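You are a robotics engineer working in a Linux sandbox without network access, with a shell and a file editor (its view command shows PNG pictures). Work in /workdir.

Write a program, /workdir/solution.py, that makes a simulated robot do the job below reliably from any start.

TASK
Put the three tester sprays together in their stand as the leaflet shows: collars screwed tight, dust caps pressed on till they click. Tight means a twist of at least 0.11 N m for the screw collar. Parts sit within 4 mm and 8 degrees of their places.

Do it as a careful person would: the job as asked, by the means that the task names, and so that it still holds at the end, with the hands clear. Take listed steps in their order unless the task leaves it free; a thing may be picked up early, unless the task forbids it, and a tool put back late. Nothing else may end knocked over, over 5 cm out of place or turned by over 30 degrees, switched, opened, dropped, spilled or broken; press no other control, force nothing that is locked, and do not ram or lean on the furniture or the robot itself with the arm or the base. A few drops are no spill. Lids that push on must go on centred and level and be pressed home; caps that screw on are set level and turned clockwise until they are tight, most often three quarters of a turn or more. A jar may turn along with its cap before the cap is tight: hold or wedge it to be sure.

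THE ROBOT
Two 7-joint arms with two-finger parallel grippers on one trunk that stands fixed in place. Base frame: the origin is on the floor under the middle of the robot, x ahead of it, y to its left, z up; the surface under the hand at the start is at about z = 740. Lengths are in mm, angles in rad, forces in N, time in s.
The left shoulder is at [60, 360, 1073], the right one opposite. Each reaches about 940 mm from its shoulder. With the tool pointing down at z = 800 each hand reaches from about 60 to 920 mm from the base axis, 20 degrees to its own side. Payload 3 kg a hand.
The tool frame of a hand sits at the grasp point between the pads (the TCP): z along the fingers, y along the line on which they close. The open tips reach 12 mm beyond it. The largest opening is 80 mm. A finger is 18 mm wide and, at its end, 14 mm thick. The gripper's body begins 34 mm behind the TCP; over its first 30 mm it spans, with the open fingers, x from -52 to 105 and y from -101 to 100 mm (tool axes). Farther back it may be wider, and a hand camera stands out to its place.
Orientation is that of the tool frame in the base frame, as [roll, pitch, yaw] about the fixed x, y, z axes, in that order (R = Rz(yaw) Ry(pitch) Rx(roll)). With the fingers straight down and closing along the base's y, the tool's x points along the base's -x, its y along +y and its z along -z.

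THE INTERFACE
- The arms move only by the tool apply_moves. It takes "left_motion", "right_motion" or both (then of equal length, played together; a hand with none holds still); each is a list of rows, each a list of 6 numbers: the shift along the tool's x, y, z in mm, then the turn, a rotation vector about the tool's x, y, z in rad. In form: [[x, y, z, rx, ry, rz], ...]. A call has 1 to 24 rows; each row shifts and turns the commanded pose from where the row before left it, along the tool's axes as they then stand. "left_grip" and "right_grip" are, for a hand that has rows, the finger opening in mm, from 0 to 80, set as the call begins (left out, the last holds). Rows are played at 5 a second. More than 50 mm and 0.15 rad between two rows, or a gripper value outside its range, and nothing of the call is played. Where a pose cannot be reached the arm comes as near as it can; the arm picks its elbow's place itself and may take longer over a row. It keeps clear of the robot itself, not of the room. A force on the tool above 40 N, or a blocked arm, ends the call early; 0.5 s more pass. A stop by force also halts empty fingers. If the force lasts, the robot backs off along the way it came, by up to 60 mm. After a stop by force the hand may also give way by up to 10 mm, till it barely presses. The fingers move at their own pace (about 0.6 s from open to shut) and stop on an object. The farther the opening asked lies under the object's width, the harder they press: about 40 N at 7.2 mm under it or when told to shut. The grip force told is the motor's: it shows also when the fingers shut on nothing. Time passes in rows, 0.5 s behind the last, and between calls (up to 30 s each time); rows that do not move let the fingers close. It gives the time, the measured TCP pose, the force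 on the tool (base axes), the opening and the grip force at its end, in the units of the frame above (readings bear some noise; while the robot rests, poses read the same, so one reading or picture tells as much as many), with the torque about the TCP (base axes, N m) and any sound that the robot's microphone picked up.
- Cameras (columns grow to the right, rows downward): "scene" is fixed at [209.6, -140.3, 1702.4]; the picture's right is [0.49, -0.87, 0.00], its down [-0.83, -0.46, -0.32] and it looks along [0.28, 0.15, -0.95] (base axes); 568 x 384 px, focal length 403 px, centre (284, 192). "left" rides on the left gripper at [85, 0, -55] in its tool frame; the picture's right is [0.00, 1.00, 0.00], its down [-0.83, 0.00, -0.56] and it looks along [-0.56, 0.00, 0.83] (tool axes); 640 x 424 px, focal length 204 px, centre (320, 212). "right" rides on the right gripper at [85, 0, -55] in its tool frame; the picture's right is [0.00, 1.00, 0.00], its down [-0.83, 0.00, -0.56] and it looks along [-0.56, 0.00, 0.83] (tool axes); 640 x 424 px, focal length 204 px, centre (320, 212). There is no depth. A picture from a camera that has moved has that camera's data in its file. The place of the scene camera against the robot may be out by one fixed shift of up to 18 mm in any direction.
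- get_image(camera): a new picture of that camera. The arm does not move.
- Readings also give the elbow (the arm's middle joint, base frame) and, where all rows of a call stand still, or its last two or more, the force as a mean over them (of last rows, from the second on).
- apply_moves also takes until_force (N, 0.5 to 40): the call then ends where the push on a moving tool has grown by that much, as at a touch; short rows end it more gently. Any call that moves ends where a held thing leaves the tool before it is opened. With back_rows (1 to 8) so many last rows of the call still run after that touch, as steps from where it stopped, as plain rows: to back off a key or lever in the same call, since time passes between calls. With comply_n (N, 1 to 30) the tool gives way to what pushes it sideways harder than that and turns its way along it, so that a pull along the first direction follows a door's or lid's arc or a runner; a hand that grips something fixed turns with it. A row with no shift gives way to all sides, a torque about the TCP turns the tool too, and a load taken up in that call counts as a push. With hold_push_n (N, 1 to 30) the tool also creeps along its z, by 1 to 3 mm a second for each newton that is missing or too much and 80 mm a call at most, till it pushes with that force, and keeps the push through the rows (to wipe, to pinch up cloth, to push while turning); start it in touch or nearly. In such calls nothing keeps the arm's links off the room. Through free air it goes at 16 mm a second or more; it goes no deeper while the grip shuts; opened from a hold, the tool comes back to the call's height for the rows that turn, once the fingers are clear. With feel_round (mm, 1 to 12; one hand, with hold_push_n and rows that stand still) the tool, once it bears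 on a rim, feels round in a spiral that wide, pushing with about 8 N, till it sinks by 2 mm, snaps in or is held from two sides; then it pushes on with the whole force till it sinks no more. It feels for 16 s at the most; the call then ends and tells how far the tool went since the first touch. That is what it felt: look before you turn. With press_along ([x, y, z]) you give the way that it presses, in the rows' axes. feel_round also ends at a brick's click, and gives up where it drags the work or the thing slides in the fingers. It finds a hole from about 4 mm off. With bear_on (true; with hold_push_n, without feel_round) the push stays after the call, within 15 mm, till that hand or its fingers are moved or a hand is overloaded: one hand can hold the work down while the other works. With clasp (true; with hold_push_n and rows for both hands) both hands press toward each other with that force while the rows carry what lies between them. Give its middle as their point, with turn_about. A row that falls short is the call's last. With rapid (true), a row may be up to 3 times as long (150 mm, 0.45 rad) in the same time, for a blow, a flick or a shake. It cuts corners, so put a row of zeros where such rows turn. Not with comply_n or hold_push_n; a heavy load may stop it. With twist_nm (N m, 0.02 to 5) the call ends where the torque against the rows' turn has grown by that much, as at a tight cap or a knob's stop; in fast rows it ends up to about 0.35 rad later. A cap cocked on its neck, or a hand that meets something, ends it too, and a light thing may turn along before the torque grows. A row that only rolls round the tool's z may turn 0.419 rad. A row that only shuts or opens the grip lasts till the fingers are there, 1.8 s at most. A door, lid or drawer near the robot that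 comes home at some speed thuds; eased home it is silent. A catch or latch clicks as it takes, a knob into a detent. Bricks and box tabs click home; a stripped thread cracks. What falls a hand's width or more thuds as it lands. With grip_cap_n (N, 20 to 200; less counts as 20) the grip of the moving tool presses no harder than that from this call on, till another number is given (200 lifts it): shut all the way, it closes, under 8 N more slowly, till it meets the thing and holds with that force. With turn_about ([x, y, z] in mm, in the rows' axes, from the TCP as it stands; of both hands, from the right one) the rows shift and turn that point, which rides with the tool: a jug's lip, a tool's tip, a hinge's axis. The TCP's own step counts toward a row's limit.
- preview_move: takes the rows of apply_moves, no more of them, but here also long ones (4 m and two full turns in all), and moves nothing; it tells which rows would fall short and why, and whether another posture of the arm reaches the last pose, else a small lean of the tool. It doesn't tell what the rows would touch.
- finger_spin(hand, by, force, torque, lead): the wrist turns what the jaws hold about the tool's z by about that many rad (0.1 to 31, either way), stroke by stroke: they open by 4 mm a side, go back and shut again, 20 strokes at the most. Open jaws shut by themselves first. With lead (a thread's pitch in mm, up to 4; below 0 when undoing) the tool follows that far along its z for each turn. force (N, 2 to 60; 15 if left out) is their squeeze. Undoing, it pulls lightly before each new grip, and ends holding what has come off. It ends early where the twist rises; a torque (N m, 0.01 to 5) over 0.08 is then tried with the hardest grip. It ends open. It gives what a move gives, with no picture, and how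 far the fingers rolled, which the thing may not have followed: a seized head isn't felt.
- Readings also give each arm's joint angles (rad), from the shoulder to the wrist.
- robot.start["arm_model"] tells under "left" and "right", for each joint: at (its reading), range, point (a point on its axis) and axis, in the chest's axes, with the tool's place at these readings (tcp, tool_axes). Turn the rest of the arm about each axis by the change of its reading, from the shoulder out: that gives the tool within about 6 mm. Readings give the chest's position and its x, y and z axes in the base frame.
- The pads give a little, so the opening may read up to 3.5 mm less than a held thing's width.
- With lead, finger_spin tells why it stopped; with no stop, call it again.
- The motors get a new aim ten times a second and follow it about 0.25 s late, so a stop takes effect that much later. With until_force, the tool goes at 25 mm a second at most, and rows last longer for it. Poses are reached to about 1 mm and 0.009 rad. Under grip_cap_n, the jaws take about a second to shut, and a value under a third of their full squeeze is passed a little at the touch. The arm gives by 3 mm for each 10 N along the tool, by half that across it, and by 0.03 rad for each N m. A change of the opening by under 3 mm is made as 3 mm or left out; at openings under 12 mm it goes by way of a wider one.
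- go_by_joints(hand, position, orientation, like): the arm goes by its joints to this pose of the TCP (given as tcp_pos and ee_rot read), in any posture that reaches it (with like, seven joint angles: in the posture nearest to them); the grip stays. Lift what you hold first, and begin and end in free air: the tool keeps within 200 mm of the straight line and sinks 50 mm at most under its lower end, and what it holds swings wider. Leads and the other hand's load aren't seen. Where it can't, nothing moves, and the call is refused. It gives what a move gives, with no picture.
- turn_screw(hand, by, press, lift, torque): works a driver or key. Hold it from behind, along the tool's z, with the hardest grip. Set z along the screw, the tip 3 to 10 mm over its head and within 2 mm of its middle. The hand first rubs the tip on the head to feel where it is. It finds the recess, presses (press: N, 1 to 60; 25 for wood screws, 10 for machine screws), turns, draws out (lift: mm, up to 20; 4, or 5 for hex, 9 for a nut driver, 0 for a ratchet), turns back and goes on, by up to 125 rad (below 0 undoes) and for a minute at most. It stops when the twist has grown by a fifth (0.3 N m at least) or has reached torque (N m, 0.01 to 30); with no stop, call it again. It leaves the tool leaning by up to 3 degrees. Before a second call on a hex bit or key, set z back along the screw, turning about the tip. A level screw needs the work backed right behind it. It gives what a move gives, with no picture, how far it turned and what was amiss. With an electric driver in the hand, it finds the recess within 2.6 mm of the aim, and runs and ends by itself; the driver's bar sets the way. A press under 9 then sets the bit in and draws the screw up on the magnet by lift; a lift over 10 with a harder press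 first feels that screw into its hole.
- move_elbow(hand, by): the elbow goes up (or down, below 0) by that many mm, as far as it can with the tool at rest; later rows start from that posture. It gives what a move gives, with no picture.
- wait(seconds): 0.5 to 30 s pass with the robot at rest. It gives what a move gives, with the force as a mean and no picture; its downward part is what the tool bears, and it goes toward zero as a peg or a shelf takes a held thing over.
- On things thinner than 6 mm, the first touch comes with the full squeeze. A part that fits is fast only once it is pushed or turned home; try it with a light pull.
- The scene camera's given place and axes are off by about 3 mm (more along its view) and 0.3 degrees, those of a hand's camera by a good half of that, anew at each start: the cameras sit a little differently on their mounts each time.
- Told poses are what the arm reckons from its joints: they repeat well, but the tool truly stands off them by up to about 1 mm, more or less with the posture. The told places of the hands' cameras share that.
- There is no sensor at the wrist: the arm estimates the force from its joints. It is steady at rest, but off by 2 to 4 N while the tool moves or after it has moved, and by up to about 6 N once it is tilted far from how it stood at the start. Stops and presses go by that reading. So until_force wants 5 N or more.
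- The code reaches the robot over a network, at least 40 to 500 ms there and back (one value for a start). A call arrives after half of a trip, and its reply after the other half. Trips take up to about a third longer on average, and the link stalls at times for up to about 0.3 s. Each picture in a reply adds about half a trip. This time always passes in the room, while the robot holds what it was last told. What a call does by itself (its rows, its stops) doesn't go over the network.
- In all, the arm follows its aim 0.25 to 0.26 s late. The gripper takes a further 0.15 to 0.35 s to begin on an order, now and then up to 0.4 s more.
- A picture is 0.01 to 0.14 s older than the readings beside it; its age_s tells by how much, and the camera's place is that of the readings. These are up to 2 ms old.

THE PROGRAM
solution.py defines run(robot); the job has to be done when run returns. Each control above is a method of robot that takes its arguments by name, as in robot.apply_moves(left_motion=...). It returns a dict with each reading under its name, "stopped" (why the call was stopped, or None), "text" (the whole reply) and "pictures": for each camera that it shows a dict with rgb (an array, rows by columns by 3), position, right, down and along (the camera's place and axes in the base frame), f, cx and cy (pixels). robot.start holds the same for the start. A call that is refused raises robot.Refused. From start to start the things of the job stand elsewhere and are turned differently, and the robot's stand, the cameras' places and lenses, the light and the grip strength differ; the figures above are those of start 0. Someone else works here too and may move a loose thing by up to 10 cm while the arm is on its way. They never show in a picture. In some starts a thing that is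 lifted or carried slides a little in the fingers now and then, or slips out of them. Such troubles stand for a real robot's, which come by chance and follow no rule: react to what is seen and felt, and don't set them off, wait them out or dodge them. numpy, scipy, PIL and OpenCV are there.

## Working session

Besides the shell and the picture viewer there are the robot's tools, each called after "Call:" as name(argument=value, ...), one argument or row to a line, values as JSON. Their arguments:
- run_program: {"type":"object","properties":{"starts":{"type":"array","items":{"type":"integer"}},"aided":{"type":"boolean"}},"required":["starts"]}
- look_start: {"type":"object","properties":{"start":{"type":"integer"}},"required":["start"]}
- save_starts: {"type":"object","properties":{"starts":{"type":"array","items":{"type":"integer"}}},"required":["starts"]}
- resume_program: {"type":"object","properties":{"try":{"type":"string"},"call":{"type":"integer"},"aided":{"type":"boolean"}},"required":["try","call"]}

Start 0 reads:
time: 0.0
left_tcp_pos: [596.1, 216.3, 1020.0]
left_ee_rot: [3.141, 0.0, -3.141]
left_contact_force: [0.0, 0.0, 0.0]
left_moment: [0.0, 0.0, 0.0]
left_opening: 80.0
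left_finger_force: 0.1
left_joint angles: [0.185, 0.075, 0.077, 2.112, -0.007, 0.953, 0.267]
left_elbow: [163.1, 333.9, 1382.0]
right_tcp_pos: [528.2, -231.1, 1079.3]
right_ee_rot: [-3.141, 0.0, 3.141]
right_contact_force: [0.0, 0.0, 0.0]
right_moment: [0.0, 0.0, 0.0]
right_opening: 80.0
right_finger_force: 0.0
right_joint angles: [0.175, -0.19, 0.089, 2.262, 0.019, 1.07, 0.253]
right_elbow: [79.1, -349.1, 1398.8]
chest position: [0.1, 0.1, 1073.0]
chest axes: [[1.0, 0.0, 0.0], [0.0, 1.0, 0.0], [0.0, 0.0, 1.0]]
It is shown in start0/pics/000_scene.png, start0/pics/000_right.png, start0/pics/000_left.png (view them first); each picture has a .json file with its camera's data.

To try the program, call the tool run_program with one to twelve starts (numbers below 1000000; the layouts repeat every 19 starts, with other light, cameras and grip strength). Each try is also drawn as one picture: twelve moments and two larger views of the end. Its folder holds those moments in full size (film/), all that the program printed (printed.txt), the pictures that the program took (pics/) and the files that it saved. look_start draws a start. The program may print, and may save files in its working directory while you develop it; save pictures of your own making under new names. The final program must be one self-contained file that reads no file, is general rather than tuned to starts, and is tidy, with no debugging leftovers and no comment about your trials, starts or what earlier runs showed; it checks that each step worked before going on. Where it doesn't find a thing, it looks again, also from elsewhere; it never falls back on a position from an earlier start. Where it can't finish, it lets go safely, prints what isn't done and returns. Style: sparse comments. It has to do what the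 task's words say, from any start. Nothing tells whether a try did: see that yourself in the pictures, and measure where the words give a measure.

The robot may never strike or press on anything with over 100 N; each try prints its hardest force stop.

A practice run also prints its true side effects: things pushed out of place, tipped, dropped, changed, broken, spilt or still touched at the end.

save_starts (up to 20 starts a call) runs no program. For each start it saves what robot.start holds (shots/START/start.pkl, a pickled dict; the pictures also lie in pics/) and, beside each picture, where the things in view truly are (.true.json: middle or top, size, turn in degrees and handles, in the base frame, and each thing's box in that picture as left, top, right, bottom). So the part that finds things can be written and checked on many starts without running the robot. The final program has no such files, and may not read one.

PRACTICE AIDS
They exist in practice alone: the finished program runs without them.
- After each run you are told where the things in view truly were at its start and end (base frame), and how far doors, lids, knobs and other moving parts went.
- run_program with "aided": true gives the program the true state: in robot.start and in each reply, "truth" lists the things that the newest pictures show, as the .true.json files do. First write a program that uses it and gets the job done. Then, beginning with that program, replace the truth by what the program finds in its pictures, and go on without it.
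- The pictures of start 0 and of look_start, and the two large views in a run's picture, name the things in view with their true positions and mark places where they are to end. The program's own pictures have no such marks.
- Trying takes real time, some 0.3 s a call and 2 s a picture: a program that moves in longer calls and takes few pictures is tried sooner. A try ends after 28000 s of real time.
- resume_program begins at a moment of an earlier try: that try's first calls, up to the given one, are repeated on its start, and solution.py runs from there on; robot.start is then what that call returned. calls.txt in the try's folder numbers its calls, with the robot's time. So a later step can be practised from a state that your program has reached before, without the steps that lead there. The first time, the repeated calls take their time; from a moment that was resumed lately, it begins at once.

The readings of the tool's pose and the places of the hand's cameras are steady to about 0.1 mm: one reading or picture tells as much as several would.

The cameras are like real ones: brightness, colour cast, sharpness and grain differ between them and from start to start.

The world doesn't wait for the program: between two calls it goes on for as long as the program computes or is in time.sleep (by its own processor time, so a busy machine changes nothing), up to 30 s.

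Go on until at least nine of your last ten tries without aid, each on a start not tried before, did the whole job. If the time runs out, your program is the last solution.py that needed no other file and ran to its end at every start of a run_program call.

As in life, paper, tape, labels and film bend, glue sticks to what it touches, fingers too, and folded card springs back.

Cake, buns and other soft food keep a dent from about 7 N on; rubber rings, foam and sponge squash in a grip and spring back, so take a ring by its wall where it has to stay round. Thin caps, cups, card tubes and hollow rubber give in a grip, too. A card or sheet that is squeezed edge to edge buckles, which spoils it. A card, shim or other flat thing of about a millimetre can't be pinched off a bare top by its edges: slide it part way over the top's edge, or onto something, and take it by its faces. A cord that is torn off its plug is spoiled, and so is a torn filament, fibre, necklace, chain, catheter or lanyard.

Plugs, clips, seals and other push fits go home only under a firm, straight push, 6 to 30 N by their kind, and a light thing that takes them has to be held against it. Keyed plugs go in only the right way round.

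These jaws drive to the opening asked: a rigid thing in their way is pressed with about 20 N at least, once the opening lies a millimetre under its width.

```bash
cd /workdir; ls -laR . | head -50; cat start0/pics/*.json; nproc; free -g; python3 -c "import numpy, scipy, cv2, PIL, sys; print(sys.version, numpy.__version__, scipy.__version__, cv2.__version__, PIL.__version__)"
```

```text
.:
total 16
drwxr-xr-x  4 agent agent 4096 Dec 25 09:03 .
drwxr-xr-x 22 root  root  4096 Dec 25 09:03 ..
drwxr-xr-x  2 agent agent 4096 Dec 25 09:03 pics
drwxr-xr-x  3 agent agent 4096 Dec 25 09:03 start0

./pics:
total 8
drwxr-xr-x 2 agent agent 4096 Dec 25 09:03 .
drwxr-xr-x 4 agent agent 4096 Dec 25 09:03 ..

./start0:
total 12
drwxr-xr-x 3 agent agent 4096 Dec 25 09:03 .
drwxr-xr-x 4 agent agent 4096 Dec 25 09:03 ..
drwxr-xr-x 2 agent agent 4096 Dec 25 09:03 pics

./start0/pics:
total 1132
drwxr-xr-x 2 agent agent   4096 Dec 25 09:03 .
drwxr-xr-x 3 agent agent   4096 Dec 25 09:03 ..
-rw-r--r-- 1 agent agent    191 Jan  1  1970 000_left.json
-rw-r--r-- 1 agent agent 397647 Jan  1  1970 000_left.png
-rw-r--r-- 1 agent agent    191 Jan  1  1970 000_right.json
-rw-r--r-- 1 agent agent 377490 Jan  1  1970 000_right.png
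-rw-r--r-- 1 agent agent    196 Jan  1  1970 000_scene.json
-rw-r--r-- 1 agent agent 353955 Jan  1  1970 000_scene.png
{"position": [511.5, 216.6, 1075.4], "right": [0.0002, 1.0, -0.0002], "down": [0.8266, 0.0, 0.5629], "along": [0.5629, -0.0003, -0.8266], "f": 204.0, "cx": 320.0, "cy": 212.0, "age_s": 0.045}{"position": [442.7, -231.3, 1134.9], "right": [-0.0002, 1.0, 0.0], "down": [0.8274, 0.0002, 0.5617], "along": [0.5617, 0.0001, -0.8274], "f": 204.0, "cx": 320.0, "cy": 212.0, "age_s": 0.033}{"position": [209.6, -140.3, 1702.4], "right": [0.4877, -0.873, 0.0], "down": [-0.8279, -0.4624, -0.3175], "along": [0.2772, 0.1548, -0.9483], "f": 403.0, "cx": 284.0, "cy": 192.0, "age_s": 0.072}2
               total        used        free      shared  buff/cache   available
Mem:               3           0           3           0           0           3
Swap:              0           0           0
3.13.15 (main, Aug  5 2026, 12:25:43) [GCC 15.3.0] 2.3.5 1.16.1 4.12.0 12.3.0
```

View /workdir/start0/pics/000_scene.png

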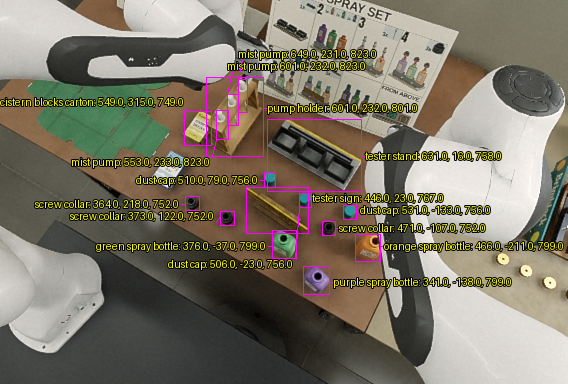

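View /workdir/start0/pics/000_right.png

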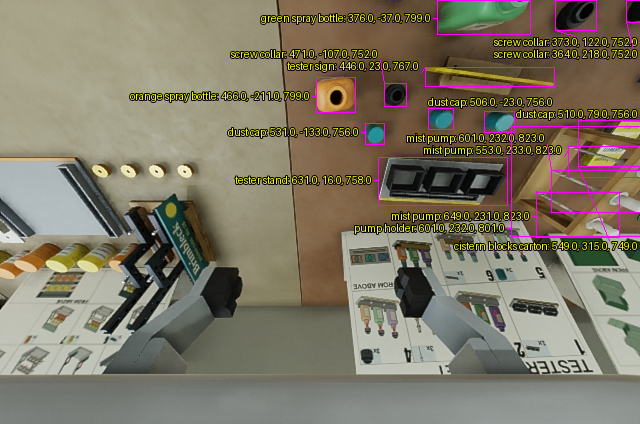

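View /workdir/start0/pics/000_left.png

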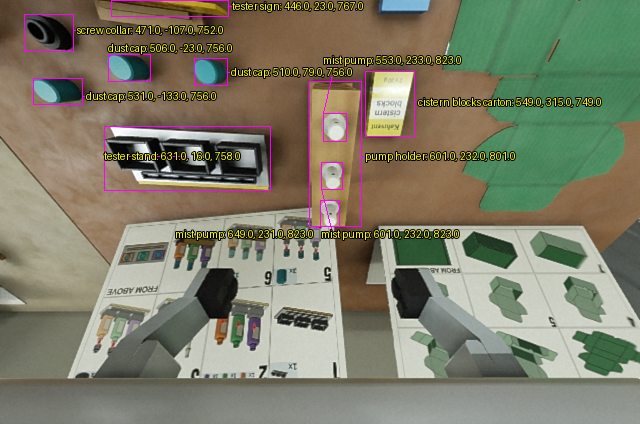

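Call:
save_starts(
  starts=[0,1,2,3,4,5,6,7,8,9,10,11,12,13,14,15,16,17,18],
)

```text
shots/0: start.pkl, pics/000_scene.true.json, pics/000_right.true.json, pics/000_left.true.json
shots/1: start.pkl, pics/000_scene.true.json, pics/000_right.true.json, pics/000_left.true.json
shots/2: start.pkl, pics/000_scene.true.json, pics/000_right.true.json, pics/000_left.true.json
shots/3: start.pkl, pics/000_scene.true.json, pics/000_right.true.json, pics/000_left.true.json
shots/4: start.pkl, pics/000_scene.true.json, pics/000_right.true.json, pics/000_left.true.json
shots/5: start.pkl, pics/000_scene.true.json, pics/000_right.true.json, pics/000_left.true.json
shots/6: start.pkl, pics/000_scene.true.json, pics/000_right.true.json, pics/000_left.true.json
shots/7: start.pkl, pics/000_scene.true.json, pics/000_right.true.json, pics/000_left.true.json
shots/8: start.pkl, pics/000_scene.true.json, pics/000_right.true.json, pics/000_left.true.json
shots/9: start.pkl, pics/000_scene.true.json, pics/000_right.true.json, pics/000_left.true.json
shots/10: start.pkl, pics/000_scene.true.json, pics/000_right.true.json, pics/000_left.true.json
shots/11: start.pkl, pics/000_scene.true.json, pics/000_right.true.json, pics/000_left.true.json
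shots/12: start.pkl, pics/000_scene.true.json, pics/000_right.true.json, pics/000_left.true.json
shots/13: start.pkl, pics/000_scene.true.json, pics/000_right.true.json, pics/000_left.true.json
shots/14: start.pkl, pics/000_scene.true.json, pics/000_right.true.json, pics/000_left.true.json
shots/15: start.pkl, pics/000_scene.true.json, pics/000_right.true.json, pics/000_left.true.json
shots/16: start.pkl, pics/000_scene.true.json, pics/000_right.true.json, pics/000_left.true.json
shots/17: start.pkl, pics/000_scene.true.json, pics/000_right.true.json, pics/000_left.true.json
shots/18: start.pkl, pics/000_scene.true.json, pics/000_right.true.json, pics/000_left.true.json
```

Call:
look_start(
  start=1,
)

```text
time: 0.0
left_tcp_pos: [582.0, 204.2, 1033.8]
left_ee_rot: [-3.141, 0.0, 3.142]
left_contact_force: [0.0, 0.0, 0.0]
left_moment: [0.0, 0.0, 0.0]
left_opening: 79.9
left_finger_force: 0.0
left_joint angles: [0.206, 0.03, 0.084, 2.133, -0.003, 0.979, 0.293]
left_elbow: [148.0, 333.9, 1386.0]
right_tcp_pos: [480.3, -209.2, 1026.7]
right_ee_rot: [-3.141, -0.002, 3.138]
right_contact_force: [0.0, 0.0, 0.0]
right_moment: [0.0, 0.0, 0.0]
right_opening: 79.9
right_finger_force: 0.1
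right_joint angles: [0.183, -0.25, 0.159, 2.464, 0.049, 0.927, 0.309]
right_elbow: [58.9, -347.0, 1398.6]
chest position: [0.1, -0.0, 1072.8]
chest axes: [[1.0, 0.0, 0.0], [0.0, 1.0, 0.0], [0.0, 0.0, 1.0]]
pictures: runs/002_start1/pics/000_scene.png, runs/002_start1/pics/000_right.png, runs/002_start1/pics/000_left.png
```

```bash
cd /workdir; ls -R shots/0 runs; cat shots/0/pics/000_scene.true.json; echo; python3 -c "
import pickle
d=pickle.load(open('shots/0/start.pkl','rb'))
for k,v in d.items():
    if k=='pictures':
        for c,p in v.items(): print(c,{a:(b if a!='rgb' else b.shape) for a,b in p.items()})
    else: print(k,repr(v))
"
```

```text
runs:
002_start1

runs/002_start1:
pics

runs/002_start1/pics:
000_left.json
000_left.png
000_right.json
000_right.png
000_scene.json
000_scene.png

shots/0:
pics
start.pkl

shots/0/pics:
000_left.json
000_left.png
000_left.true.json
000_right.json
000_right.png
000_right.true.json
000_scene.json
000_scene.png
000_scene.true.json
{"time_s": 0.0, "things": [{"name": "tester stand", "centre": [631.0, 16.0, 758.0], "size": [230.0, 95.0, 36.0], "yaw": 87.0, "tilt": 0, "foot_top_z": [740.0, 776.0], "box": [267, 119, 361, 191]}, {"name": "purple spray bottle", "centre": [341.0, -138.0, 799.0], "size": [50.0, 36.0, 118.0], "yaw": 78.0, "tilt": 0, "foot_top_z": [740.0, 858.0], "box": [303, 266, 329, 294]}, {"name": "mist pump", "centre": [553.0, 233.0, 823.0], "size": [23.0, 23.0, 138.0], "yaw": -91.0, "tilt": 0, "foot_top_z": [754.0, 892.0], "box": [216, 110, 228, 139]}, {"name": "green spray bottle", "centre": [376.0, -37.0, 799.0], "size": [50.0, 36.0, 118.0], "yaw": -89.0, "tilt": 0, "foot_top_z": [740.0, 858.0], "box": [272, 230, 296, 258]}, {"name": "mist pump", "centre": [601.0, 232.0, 823.0], "size": [23.0, 23.0, 138.0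], "yaw": -91.0, "tilt": 0, "foot_top_z": [754.0, 892.0], "box": [227, 94, 238, 125]}, {"name": "orange spray bottle", "centre": [466.0, -211.0, 799.0], "size": [50.0, 36.0, 118.0], "yaw": 98.0, "tilt": 0, "foot_top_z": [740.0, 858.0], "box": [355, 234, 380, 261]}, {"name": "mist pump", "centre": [649.0, 231.0, 823.0], "size": [23.0, 23.0, 138.0], "yaw": -91.0, "tilt": 0, "foot_top_z": [754.0, 892.0], "box": [238, 79, 247, 112]}, {"name": "tester sign", "centre": [446.0, 23.0, 767.0], "size": [180.0, 4.0, 34.0], "yaw": -96.0, "tilt": 0, "foot_top_z": [750.0, 784.0], "box": [246, 187, 308, 233]}, {"name": "screw collar", "centre": [373.0, 122.0, 752.0], "size": [32.0, 30.0, 24.0], "yaw": -48.0, "tilt": 0, "foot_top_z": [740.0, 764.0], "box": [220, 211, 234, 225]}, {"name": "dust cap", "centre": [506.0, -23.0, 756.0], "size": [28.0, 27.0, 32.0], "yaw": 160.0, "tilt": 0, "foot_top_z": [740.0, 772.0], "box": [299, 193, 311, 207]}, {"name": "screw collar", "centre": [364.0, 218.0, 752.0], "size": [32.0, 30.0, 24.0], "yaw": 85.0, "tilt": 0, "foot_top_z": [740.0, 764.0], "box": [185, 196, 199, 210]}, {"name": "dust cap", "centre": [531.0, -133.0, 756.0], "size": [28.0, 27.0, 32.0], "yaw": 21.0, "tilt": 0, "foot_top_z": [740.0, 772.0], "box": [343, 205, 356, 219]}, {"name": "screw collar", "centre": [471.0, -107.0, 752.0], "size": [32.0, 30.0, 24.0], "yaw": -121.0, "tilt": 0, "foot_top_z": [740.0, 764.0], "box": [322, 221, 335, 235]}, {"name": "dust cap", "centre": [510.0, 79.0, 756.0], "size": [28.0, 27.0, 32.0], "yaw": 140.0, "tilt": 0, "foot_top_z": [740.0, 772.0], "box": [264, 172, 275, 187]}, {"name": "pump holder", "centre": [601.0, 232.0, 801.0], "size": [60.0, 160.0, 122.0], "yaw": -91.0, "tilt": 0, "foot_top_z": [740.0, 862.0], "box": [206, 77, 263, 156]}, {"name": "cistern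 blocks carton", "centre": [549.0, 315.0, 749.0], "size": [50.0, 80.0, 18.0], "yaw": -90.0, "tilt": 0, "foot_top_z": [740.0, 758.0], "box": [184, 111, 211, 145]}]}
stopped None
text 'time: 0.0\nleft_tcp_pos: [596.1, 216.3, 1020.0]\nleft_ee_rot: [3.141, 0.0, -3.141]\nleft_contact_force: [0.0, 0.0, 0.0]\nleft_moment: [0.0, 0.0, 0.0]\nleft_opening: 80.0\nleft_finger_force: 0.1\nleft_joint angles: [0.185, 0.075, 0.077, 2.112, -0.007, 0.953, 0.267]\nleft_elbow: [163.1, 333.9, 1382.0]\nright_tcp_pos: [528.2, -231.1, 1079.3]\nright_ee_rot: [-3.141, 0.0, 3.141]\nright_contact_force: [0.0, 0.0, 0.0]\nright_moment: [0.0, 0.0, 0.0]\nright_opening: 80.0\nright_finger_force: 0.0\nright_joint angles: [0.175, -0.19, 0.089, 2.262, 0.019, 1.07, 0.253]\nright_elbow: [79.1, -349.1, 1398.8]\nchest position: [0.1, 0.1, 1073.0]\nchest axes: [[1.0, 0.0, 0.0], [0.0, 1.0, 0.0], [0.0, 0.0, 1.0]]'
time 0.0
left_tcp_pos [596.1, 216.3, 1020.0]
left_ee_rot [3.141, 0.0, -3.141]
left_contact_force [0.0, 0.0, 0.0]
left_moment [0.0, 0.0, 0.0]
left_opening 80.0
left_finger_force 0.1
left_joint angles [0.185, 0.075, 0.077, 2.112, -0.007, 0.953, 0.267]
left_elbow [163.1, 333.9, 1382.0]
right_tcp_pos [528.2, -231.1, 1079.3]
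right_ee_rot [-3.141, 0.0, 3.141]
right_contact_force [0.0, 0.0, 0.0]
right_moment [0.0, 0.0, 0.0]
right_opening 80.0
right_finger_force 0.0
right_joint angles [0.175, -0.19, 0.089, 2.262, 0.019, 1.07, 0.253]
right_elbow [79.1, -349.1, 1398.8]
chest position [0.1, 0.1, 1073.0]
chest axes [[1.0, 0.0, 0.0], [0.0, 1.0, 0.0], [0.0, 0.0, 1.0]]
scene {'position': array([ 209.6, -140.3, 1702.4]), 'right': array([ 0.4877, -0.873 ,  0.    ]), 'down': array([-0.8279, -0.4624, -0.3175]), 'along': array([ 0.2772,  0.1548, -0.9483]), 'f': 403.0, 'cx': 284.0, 'cy': 192.0, 'age_s': 0.072, 'rgb': (384, 568, 3)}
right {'position': array([ 442.7, -231.3, 1134.9]), 'right': array([-2.e-04,  1.e+00,  0.e+00]), 'down': array([8.274e-01, 2.000e-04, 5.617e-01]), 'along': array([ 5.617e-01,  1.000e-04, -8.274e-01]), 'f': 204.0, 'cx': 320.0, 'cy': 212.0, 'age_s': 0.033, 'rgb': (424, 640, 3)}
left {'position': array([ 511.5,  216.6, 1075.4]), 'right': array([ 2.e-04,  1.e+00, -2.e-04]), 'down': array([0.8266, 0.    , 0.5629]), 'along': array([ 5.629e-01, -3.000e-04, -8.266e-01]), 'f': 204.0, 'cx': 320.0, 'cy': 212.0, 'age_s': 0.045, 'rgb': (424, 640, 3)}
arm_model {'left': {'at': [0.18588, 0.07557, 0.07732, 2.11272, -0.00733, 0.95278, 0.26634], 'range': [[-2.86234, 2.86234], [-1.72788, 1.72788], [-2.86234, 2.86234], [0.10472, 3.03687], [-2.86234, 2.86234], [-0.57596, 3.12414], [-3.64774, 2.07694]], 'point': [[60.0, 360.0, 0.0], [60.0, 360.0, 0.0], [83.5, 355.6, 315.1], [162.9, 334.2, 308.9], [511.2, 239.5, 153.9], [511.2, 239.5, 153.9], [596.1, 216.3, 46.9]], 'axis': [[0.0, 0.0, -1.0], [0.1847, 0.9828, 0.0], [-0.0743, 0.014, -0.9971], [0.2598, 0.9656, -0.0058], [-0.7865, 0.2151, 0.5789], [0.2639, 0.9645, 0.0001], [-0.0006, 0.0, 1.0]], 'slides': [False, False, False, False, False, False, False], 'tcp':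 [596.2, 216.3, -53.1], 'tool_axes': [[-1.0, 0.0008, -0.0006], [0.0008, 1.0, 0.0], [0.0006, 0.0, -1.0]]}, 'right': {'at': [0.17523, -0.19024, 0.08919, 2.26247, 0.01955, 1.06936, 0.25395], 'range': [[-2.86234, 2.86234], [-1.72788, 1.72788], [-2.86234, 2.86234], [0.10472, 3.03687], [-2.86234, 2.86234], [-0.57596, 3.12414], [-3.64774, 2.07694]], 'point': [[60.0, -360.0, 0.0], [60.0, -360.0, 0.0], [1.2, -370.4, 310.3], [79.3, -349.1, 325.8], [443.2, -253.2, 213.3], [443.2, -253.2, 213.3], [528.3, -231.1, 106.3]], 'axis': [[0.0, 0.0, 1.0], [-0.1743, 0.9847, 0.0], [-0.1862, -0.033, 0.982], [-0.2598, 0.9655, -0.0169], [0.8485, 0.2199, -0.4813], [-0.2507, 0.9681, 0.0003], [-0.0008, 0.0001, -1.0]], 'slides': [False, False, False, False, False, False, False], 'tcp': [528.2, -231.1, 6.3], 'tool_axes': [[-1.0, 0.0005, 0.0008], [0.0005, 1.0, 0.0001], [-0.0008, 0.0001, -1.0]]}}
```

View /workdir/runs/002_start1/pics/000_scene.png

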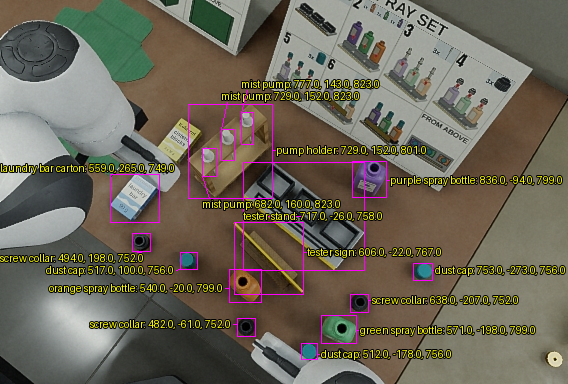

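```bash
cd /workdir; mkdir -p v; cat > mont.py <<'E'
import pickle, numpy as np, cv2, json
for g,rng in enumerate([range(0,6),range(6,12),range(12,19)]):
    ims=[]
    for s in rng:
        d=pickle.load(open(f'shots/{s}/start.pkl','rb'))
        im=d['pictures']['scene']['rgb'][:,:,::-1].copy()
        cv2.putText(im,str(s),(5,25),0,1,(0,0,255),2)
        ims.append(im)
    while len(ims)%3: ims.append(ims[0]*0)
    cv2.imwrite(f'v/m{g}.png',np.vstack([np.hstack(ims[i:i+3]) for i in range(0,len(ims),3)]))
for s in range(19):
    th={}
    for c in ['scene','left','right']:
        for t in json.load(open(f'shots/{s}/pics/000_{c}.true.json'))['things']:
            th[(t['name'],tuple(t['centre']))]=t
    d=pickle.load(open(f'shots/{s}/start.pkl','rb'))
    print('---',s,d['left_tcp_pos'],d['right_tcp_pos'],d['pictures']['scene']['position'],d['pictures']['scene']['f'],d['pictures']['left']['f'])
    for k in sorted(th): t=th[k]; print('  ',t['name'],t['centre'],t['size'],t['yaw'],t['tilt'],t['foot_top_z'])
E
python3 mont.py > layouts.txt; head -120 layouts.txt
```

```text
--- 0 [596.1, 216.3, 1020.0] [528.2, -231.1, 1079.3] [ 209.6 -140.3 1702.4] 403.0 204.0
   cistern blocks carton [549.0, 315.0, 749.0] [50.0, 80.0, 18.0] -90.0 0 [740.0, 758.0]
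   dust cap [506.0, -23.0, 756.0] [28.0, 27.0, 32.0] 160.0 0 [740.0, 772.0]
   dust cap [510.0, 79.0, 756.0] [28.0, 27.0, 32.0] 140.0 0 [740.0, 772.0]
   dust cap [531.0, -133.0, 756.0] [28.0, 27.0, 32.0] 21.0 0 [740.0, 772.0]
   green spray bottle [376.0, -37.0, 799.0] [50.0, 36.0, 118.0] -89.0 0 [740.0, 858.0]
   mist pump [553.0, 233.0, 823.0] [23.0, 23.0, 138.0] -91.0 0 [754.0, 892.0]
   mist pump [601.0, 232.0, 823.0] [23.0, 23.0, 138.0] -91.0 0 [754.0, 892.0]
   mist pump [649.0, 231.0, 823.0] [23.0, 23.0, 138.0] -91.0 0 [754.0, 892.0]
   orange spray bottle [466.0, -211.0, 799.0] [50.0, 36.0, 118.0] 98.0 0 [740.0, 858.0]
   pump holder [601.0, 232.0, 801.0] [60.0, 160.0, 122.0] -91.0 0 [740.0, 862.0]
   purple spray bottle [341.0, -138.0, 799.0] [50.0, 36.0, 118.0] 78.0 0 [740.0, 858.0]
   screw collar [364.0, 218.0, 752.0] [32.0, 30.0, 24.0] 85.0 0 [740.0, 764.0]
   screw collar [373.0, 122.0, 752.0] [32.0, 30.0, 24.0] -48.0 0 [740.0, 764.0]
   screw collar [471.0, -107.0, 752.0] [32.0, 30.0, 24.0] -121.0 0 [740.0, 764.0]
   tester sign [446.0, 23.0, 767.0] [180.0, 4.0, 34.0] -96.0 0 [750.0, 784.0]
   tester stand [631.0, 16.0, 758.0] [230.0, 95.0, 36.0] 87.0 0 [740.0, 776.0]
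--- 1 [582.0, 204.2, 1033.8] [480.3, -209.2, 1026.7] [ 491.1 -135.8 1760.5] 527.5 204.0
   dust cap [512.0, -178.0, 756.0] [28.0, 27.0, 32.0] 93.0 0 [740.0, 772.0]
   dust cap [517.0, 100.0, 756.0] [28.0, 27.0, 32.0] 98.0 0 [740.0, 772.0]
   dust cap [753.0, -273.0, 756.0] [28.0, 27.0, 32.0] -93.0 0 [740.0, 772.0]
   green spray bottle [571.0, -198.0, 799.0] [50.0, 36.0, 118.0] 100.0 0 [740.0, 858.0]
   laundry bar carton [559.0, 265.0, 749.0] [52.0, 88.0, 18.0] -90.0 0 [740.0, 758.0]
   mist pump [682.0, 160.0, 823.0] [23.0, 23.0, 138.0] -100.0 0 [754.0, 892.0]
   mist pump [729.0, 152.0, 823.0] [23.0, 23.0, 138.0] -100.0 0 [754.0, 892.0]
   mist pump [777.0, 143.0, 823.0] [23.0, 23.0, 138.0] -100.0 0 [754.0, 892.0]
   orange spray bottle [540.0, -20.0, 799.0] [50.0, 36.0, 118.0] -94.0 0 [740.0, 858.0]
   pump holder [729.0, 152.0, 801.0] [60.0, 160.0, 122.0] -100.0 0 [740.0, 862.0]
   purple spray bottle [836.0, -94.0, 799.0] [50.0, 36.0, 118.0] -75.0 0 [740.0, 858.0]
   screw collar [482.0, -61.0, 752.0] [32.0, 30.0, 24.0] -28.0 0 [740.0, 764.0]
   screw collar [494.0, 198.0, 752.0] [32.0, 30.0, 24.0] -16.0 0 [740.0, 764.0]
   screw collar [638.0, -207.0, 752.0] [32.0, 30.0, 24.0] 179.0 0 [740.0, 764.0]
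   tester sign [606.0, -22.0, 767.0] [180.0, 4.0, 34.0] -100.0 0 [750.0, 784.0]
   tester stand [717.0, -26.0, 758.0] [230.0, 95.0, 36.0] -94.0 0 [740.0, 776.0]
--- 2 [529.8, 264.9, 1058.5] [577.2, -320.6, 1122.7] [ 453.5 -157.2 1753.9] 363.7 204.0
   cistern blocks carton [649.0, 265.0, 749.0] [50.0, 80.0, 18.0] -90.0 0 [740.0, 758.0]
   dust cap [482.0, -255.0, 756.0] [28.0, 27.0, 32.0] -153.0 0 [740.0, 772.0]
   dust cap [546.0, -240.0, 756.0] [28.0, 27.0, 32.0] 117.0 0 [740.0, 772.0]
   dust cap [769.0, -154.0, 756.0] [28.0, 27.0, 32.0] -42.0 0 [740.0, 772.0]
   green spray bottle [758.0, 23.0, 799.0] [50.0, 36.0, 118.0] 175.0 0 [740.0, 858.0]
   laundry bar carton [509.0, 265.0, 749.0] [52.0, 88.0, 18.0] -90.0 0 [740.0, 758.0]
   mist pump [672.0, 103.0, 823.0] [23.0, 23.0, 138.0] -91.0 0 [754.0, 892.0]
   mist pump [720.0, 102.0, 823.0] [23.0, 23.0, 138.0] -91.0 0 [754.0, 892.0]
   mist pump [768.0, 101.0, 823.0] [23.0, 23.0, 138.0] -91.0 0 [754.0, 892.0]
   orange spray bottle [440.0, -182.0, 799.0] [50.0, 36.0, 118.0] -79.0 0 [740.0, 858.0]
   purple spray bottle [731.0, -237.0, 799.0] [50.0, 36.0, 118.0] -109.0 0 [740.0, 858.0]
   screw collar [460.0, 53.0, 752.0] [32.0, 30.0, 24.0] -29.0 0 [740.0, 764.0]
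   screw collar [584.0, 174.0, 752.0] [32.0, 30.0, 24.0] -54.0 0 [740.0, 764.0]
   screw collar [767.0, 174.0, 752.0] [32.0, 30.0, 24.0] 116.0 0 [740.0, 764.0]
   tester sign [522.0, -18.0, 767.0] [180.0, 4.0, 34.0] -92.0 0 [750.0, 784.0]
   tester stand [655.0, -72.0, 758.0] [230.0, 95.0, 36.0] -92.0 0 [740.0, 776.0]
--- 3 [591.8, 222.6, 1083.2] [564.7, -276.1, 1107.2] [ 414.   -87.4 1753.5] 348.0 204.0
   dust cap [496.0, -175.0, 756.0] [28.0, 27.0, 32.0] -49.0 0 [740.0, 772.0]
   dust cap [554.0, 208.0, 756.0] [28.0, 27.0, 32.0] 14.0 0 [740.0, 772.0]
   dust cap [588.0, -217.0, 756.0] [28.0, 27.0, 32.0] 80.0 0 [740.0, 772.0]
   green spray bottle [765.0, -160.0, 799.0] [50.0, 36.0, 118.0] 164.0 0 [740.0, 858.0]
   laundry bar carton [559.0, 315.0, 749.0] [52.0, 88.0, 18.0] -90.0 0 [740.0, 758.0]
   mist pump [695.0, 193.0, 823.0] [23.0, 23.0, 138.0] -75.0 0 [754.0, 892.0]
   mist pump [742.0, 205.0, 823.0] [23.0, 23.0, 138.0] -75.0 0 [754.0, 892.0]
   mist pump [788.0, 217.0, 823.0] [23.0, 23.0, 138.0] -75.0 0 [754.0, 892.0]
   orange spray bottle [804.0, 30.0, 799.0] [50.0, 36.0, 118.0] -99.0 0 [740.0, 858.0]
   pump holder [742.0, 205.0, 801.0] [60.0, 160.0, 122.0] -75.0 0 [740.0, 862.0]
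   purple spray bottle [655.0, -160.0, 799.0] [50.0, 36.0, 118.0] 27.0 0 [740.0, 858.0]
   screw collar [473.0, -84.0, 752.0] [32.0, 30.0, 24.0] 171.0 0 [740.0, 764.0]
   screw collar [507.0, 224.0, 752.0] [32.0, 30.0, 24.0] 91.0 0 [740.0, 764.0]
   screw collar [574.0, 121.0, 752.0] [32.0, 30.0, 24.0] -92.0 0 [740.0, 764.0]
   tester sign [571.0, -36.0, 767.0] [180.0, 4.0, 34.0] -112.0 0 [750.0, 784.0]
   tester stand [702.0, 2.0, 758.0] [230.0, 95.0, 36.0] -93.0 0 [740.0, 776.0]
--- 4 [512.4, 185.7, 1098.6] [446.4, -288.0, 1048.2] [ 397.   -90.4 1726.8] 441.5 204.0
   dust cap [447.0, -124.0, 756.0] [28.0, 27.0, 32.0] -42.0 0 [740.0, 772.0]
   dust cap [582.0, -256.0, 756.0] [28.0, 27.0, 32.0] -147.0 0 [740.0, 772.0]
   dust cap [638.0, -257.0, 756.0] [28.0, 27.0, 32.0] -23.0 0 [740.0, 772.0]
   green spray bottle [750.0, -293.0, 799.0] [50.0, 36.0, 118.0] -131.0 0 [740.0, 858.0]
   laundry bar carton [509.0, 265.0, 749.0] [52.0, 88.0, 18.0] -90.0 0 [740.0, 758.0]
   mist pump [629.0, 189.0, 823.0] [23.0, 23.0, 138.0] -93.0 0 [754.0, 892.0]
   mist pump [677.0, 187.0, 823.0] [23.0, 23.0, 138.0] -93.0 0 [754.0, 892.0]
   mist pump [725.0, 185.0, 823.0] [23.0, 23.0, 138.0] -93.0 0 [754.0, 892.0]
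   orange spray bottle [512.0, -240.0, 799.0] [50.0, 36.0, 118.0] 71.0 0 [740.0, 858.0]
   pump holder [677.0, 187.0, 801.0] [60.0, 160.0, 122.0] -93.0 0 [740.0, 862.0]
   purple spray bottle [441.0, -273.0, 799.0] [50.0, 36.0, 118.0] -49.0 0 [740.0, 858.0]
   screw collar [423.0, 22.0, 752.0] [32.0, 30.0, 24.0] 155.0 0 [740.0, 764.0]
   screw collar [463.0, 154.0, 752.0] [32.0, 30.0, 24.0] -146.0 0 [740.0, 764.0]
   screw collar [589.0, 102.0, 752.0] [32.0, 30.0, 24.0] 63.0 0 [740.0, 764.0]
   tester sign [536.0, -34.0, 767.0] [180.0, 4.0, 34.0] -113.0 0 [750.0, 784.0]
   tester stand [682.0, -91.0, 758.0] [230.0, 95.0, 36.0] -105.0 0 [740.0, 776.0]
--- 5 [603.5, 262.2, 1095.2] [522.5, -215.8, 1121.4] [ 385.8   -5.  1697.4] 496.4 204.0
   cistern blocks carton [549.0, 315.0, 749.0] [50.0, 80.0, 18.0] -90.0 0 [740.0, 758.0]
   dust cap [345.0, -27.0, 756.0] [28.0, 27.0, 32.0] 8.0 0 [740.0, 772.0]
   dust cap [642.0, 127.0, 756.0] [28.0, 27.0, 32.0] 2.0 0 [740.0, 772.0]
   dust cap [646.0, -163.0, 756.0] [28.0, 27.0, 32.0] 106.0 0 [740.0, 772.0]
   green spray bottle [685.0, -35.0, 799.0] [50.0, 36.0, 118.0] 93.0 0 [740.0, 858.0]
   mist pump [555.0, 213.0, 823.0] [23.0, 23.0, 138.0] -83.0 0 [754.0, 892.0]
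   mist pump [602.0, 218.0, 823.0] [23.0, 23.0, 138.0] -83.0 0 [754.0, 892.0]
   mist pump [650.0, 224.0, 823.0] [23.0, 23.0, 138.0] -83.0 0 [754.0, 892.0]
   orange spray bottle [673.0, 59.0, 799.0] [50.0, 36.0, 118.0] 90.0 0 [740.0, 858.0]
   pump holder [602.0, 218.0, 801.0] [60.0, 160.0, 122.0] -83.0 0 [740.0, 862.0]
   purple spray bottle [554.0, -225.0, 799.0] [50.0, 36.0, 118.0] 30.0 0 [740.0, 858.0]
   screw collar [357.0, 186.0, 752.0] [32.0, 30.0, 24.0] 167.0 0 [740.0, 764.0]
   screw collar [419.0, 163.0, 752.0] [32.0, 30.0, 24.0] -63.0 0 [740.0, 764.0]
   screw collar [421.0, -164.0, 752.0] [32.0, 30.0, 24.0] 141.0 0 [740.0, 764.0]
   tester sign [442.0, 38.0, 767.0] [180.0, 4.0, 34.0] -78.0 0 [750.0, 784.0]
   tester stand [554.0, -9.0, 758.0] [230.0, 95.0, 36.0] -84.0 0 [740.0, 776.0]
--- 6 [467.7, 350.6, 1093.7] [612.0, -151.4, 1090.4] [ 291.8  -16.  1755.9] 505.1 204.0
   dust cap [409.0, 211.0, 756.0] [28.0, 27.0, 32.0] 131.0 0 [740.0, 772.0]
   dust cap [425.0, 293.0, 756.0] [28.0, 27.0, 32.0] 150.0 0 [740.0, 772.0]
   dust cap [731.0, 154.0, 756.0] [28.0, 27.0, 32.0] 162.0 0 [740.0, 772.0]
   green spray bottle [642.0, -64.0, 799.0] [50.0, 36.0, 118.0] -157.0 0 [740.0, 858.0]
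   laundry bar carton [459.0, 415.0, 749.0] [52.0, 88.0, 18.0] -90.0 0 [740.0, 758.0]
   mist pump [510.0, 316.0, 823.0] [23.0, 23.0, 138.0] -93.0 0 [754.0, 892.0]
   mist pump [558.0, 313.0, 823.0] [23.0, 23.0, 138.0] -93.0 0 [754.0, 892.0]
   mist pump [606.0, 311.0, 823.0] [23.0, 23.0, 138.0] -93.0 0 [754.0, 892.0]
   orange spray bottle [472.0, -36.0, 799.0] [50.0, 36.0, 118.0] 150.0 0 [740.0, 858.0]
   pump holder [558.0, 313.0, 801.0] [60.0, 160.0, 122.0] -93.0 0 [740.0, 862.0]
   purple spray bottle [408.0, 38.0, 799.0] [50.0, 36.0, 118.0] 51.0 0 [740.0, 858.0]
   screw collar [420.0, -102.0, 752.0] [32.0, 30.0, 24.0] 35.0 0 [740.0, 764.0]
   screw collar [511.0, -120.0, 752.0] [32.0, 30.0, 24.0] 38.0 0 [740.0, 764.0]
   screw collar [783.0, 314.0, 752.0] [32.0, 30.0, 24.0] 20.0 0 [740.0, 764.0]
   tester sign [481.0, 107.0, 767.0] [180.0, 4.0, 34.0] -89.0 0 [750.0, 784.0]
   tester stand [602.0, 125.0, 758.0] [230.0, 95.0, 36.0] -88.0 0 [740.0, 776.0]
--- 7 [529.3, 337.1, 1069.2] [592.0, -140.1, 1078.5] [ 418.2   50.9 1768.3] 481.1 204.0Traceback (most recent call last):
  File "/workdir/mont.py", line 18, in <module>
    for k in sorted(th): t=th[k]; print('  ',t['name'],t['centre'],t['size'],t['yaw'],t['tilt'],t['foot_top_z'])
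                                                                   ~^^^^^^^^
KeyError: 'size'
```

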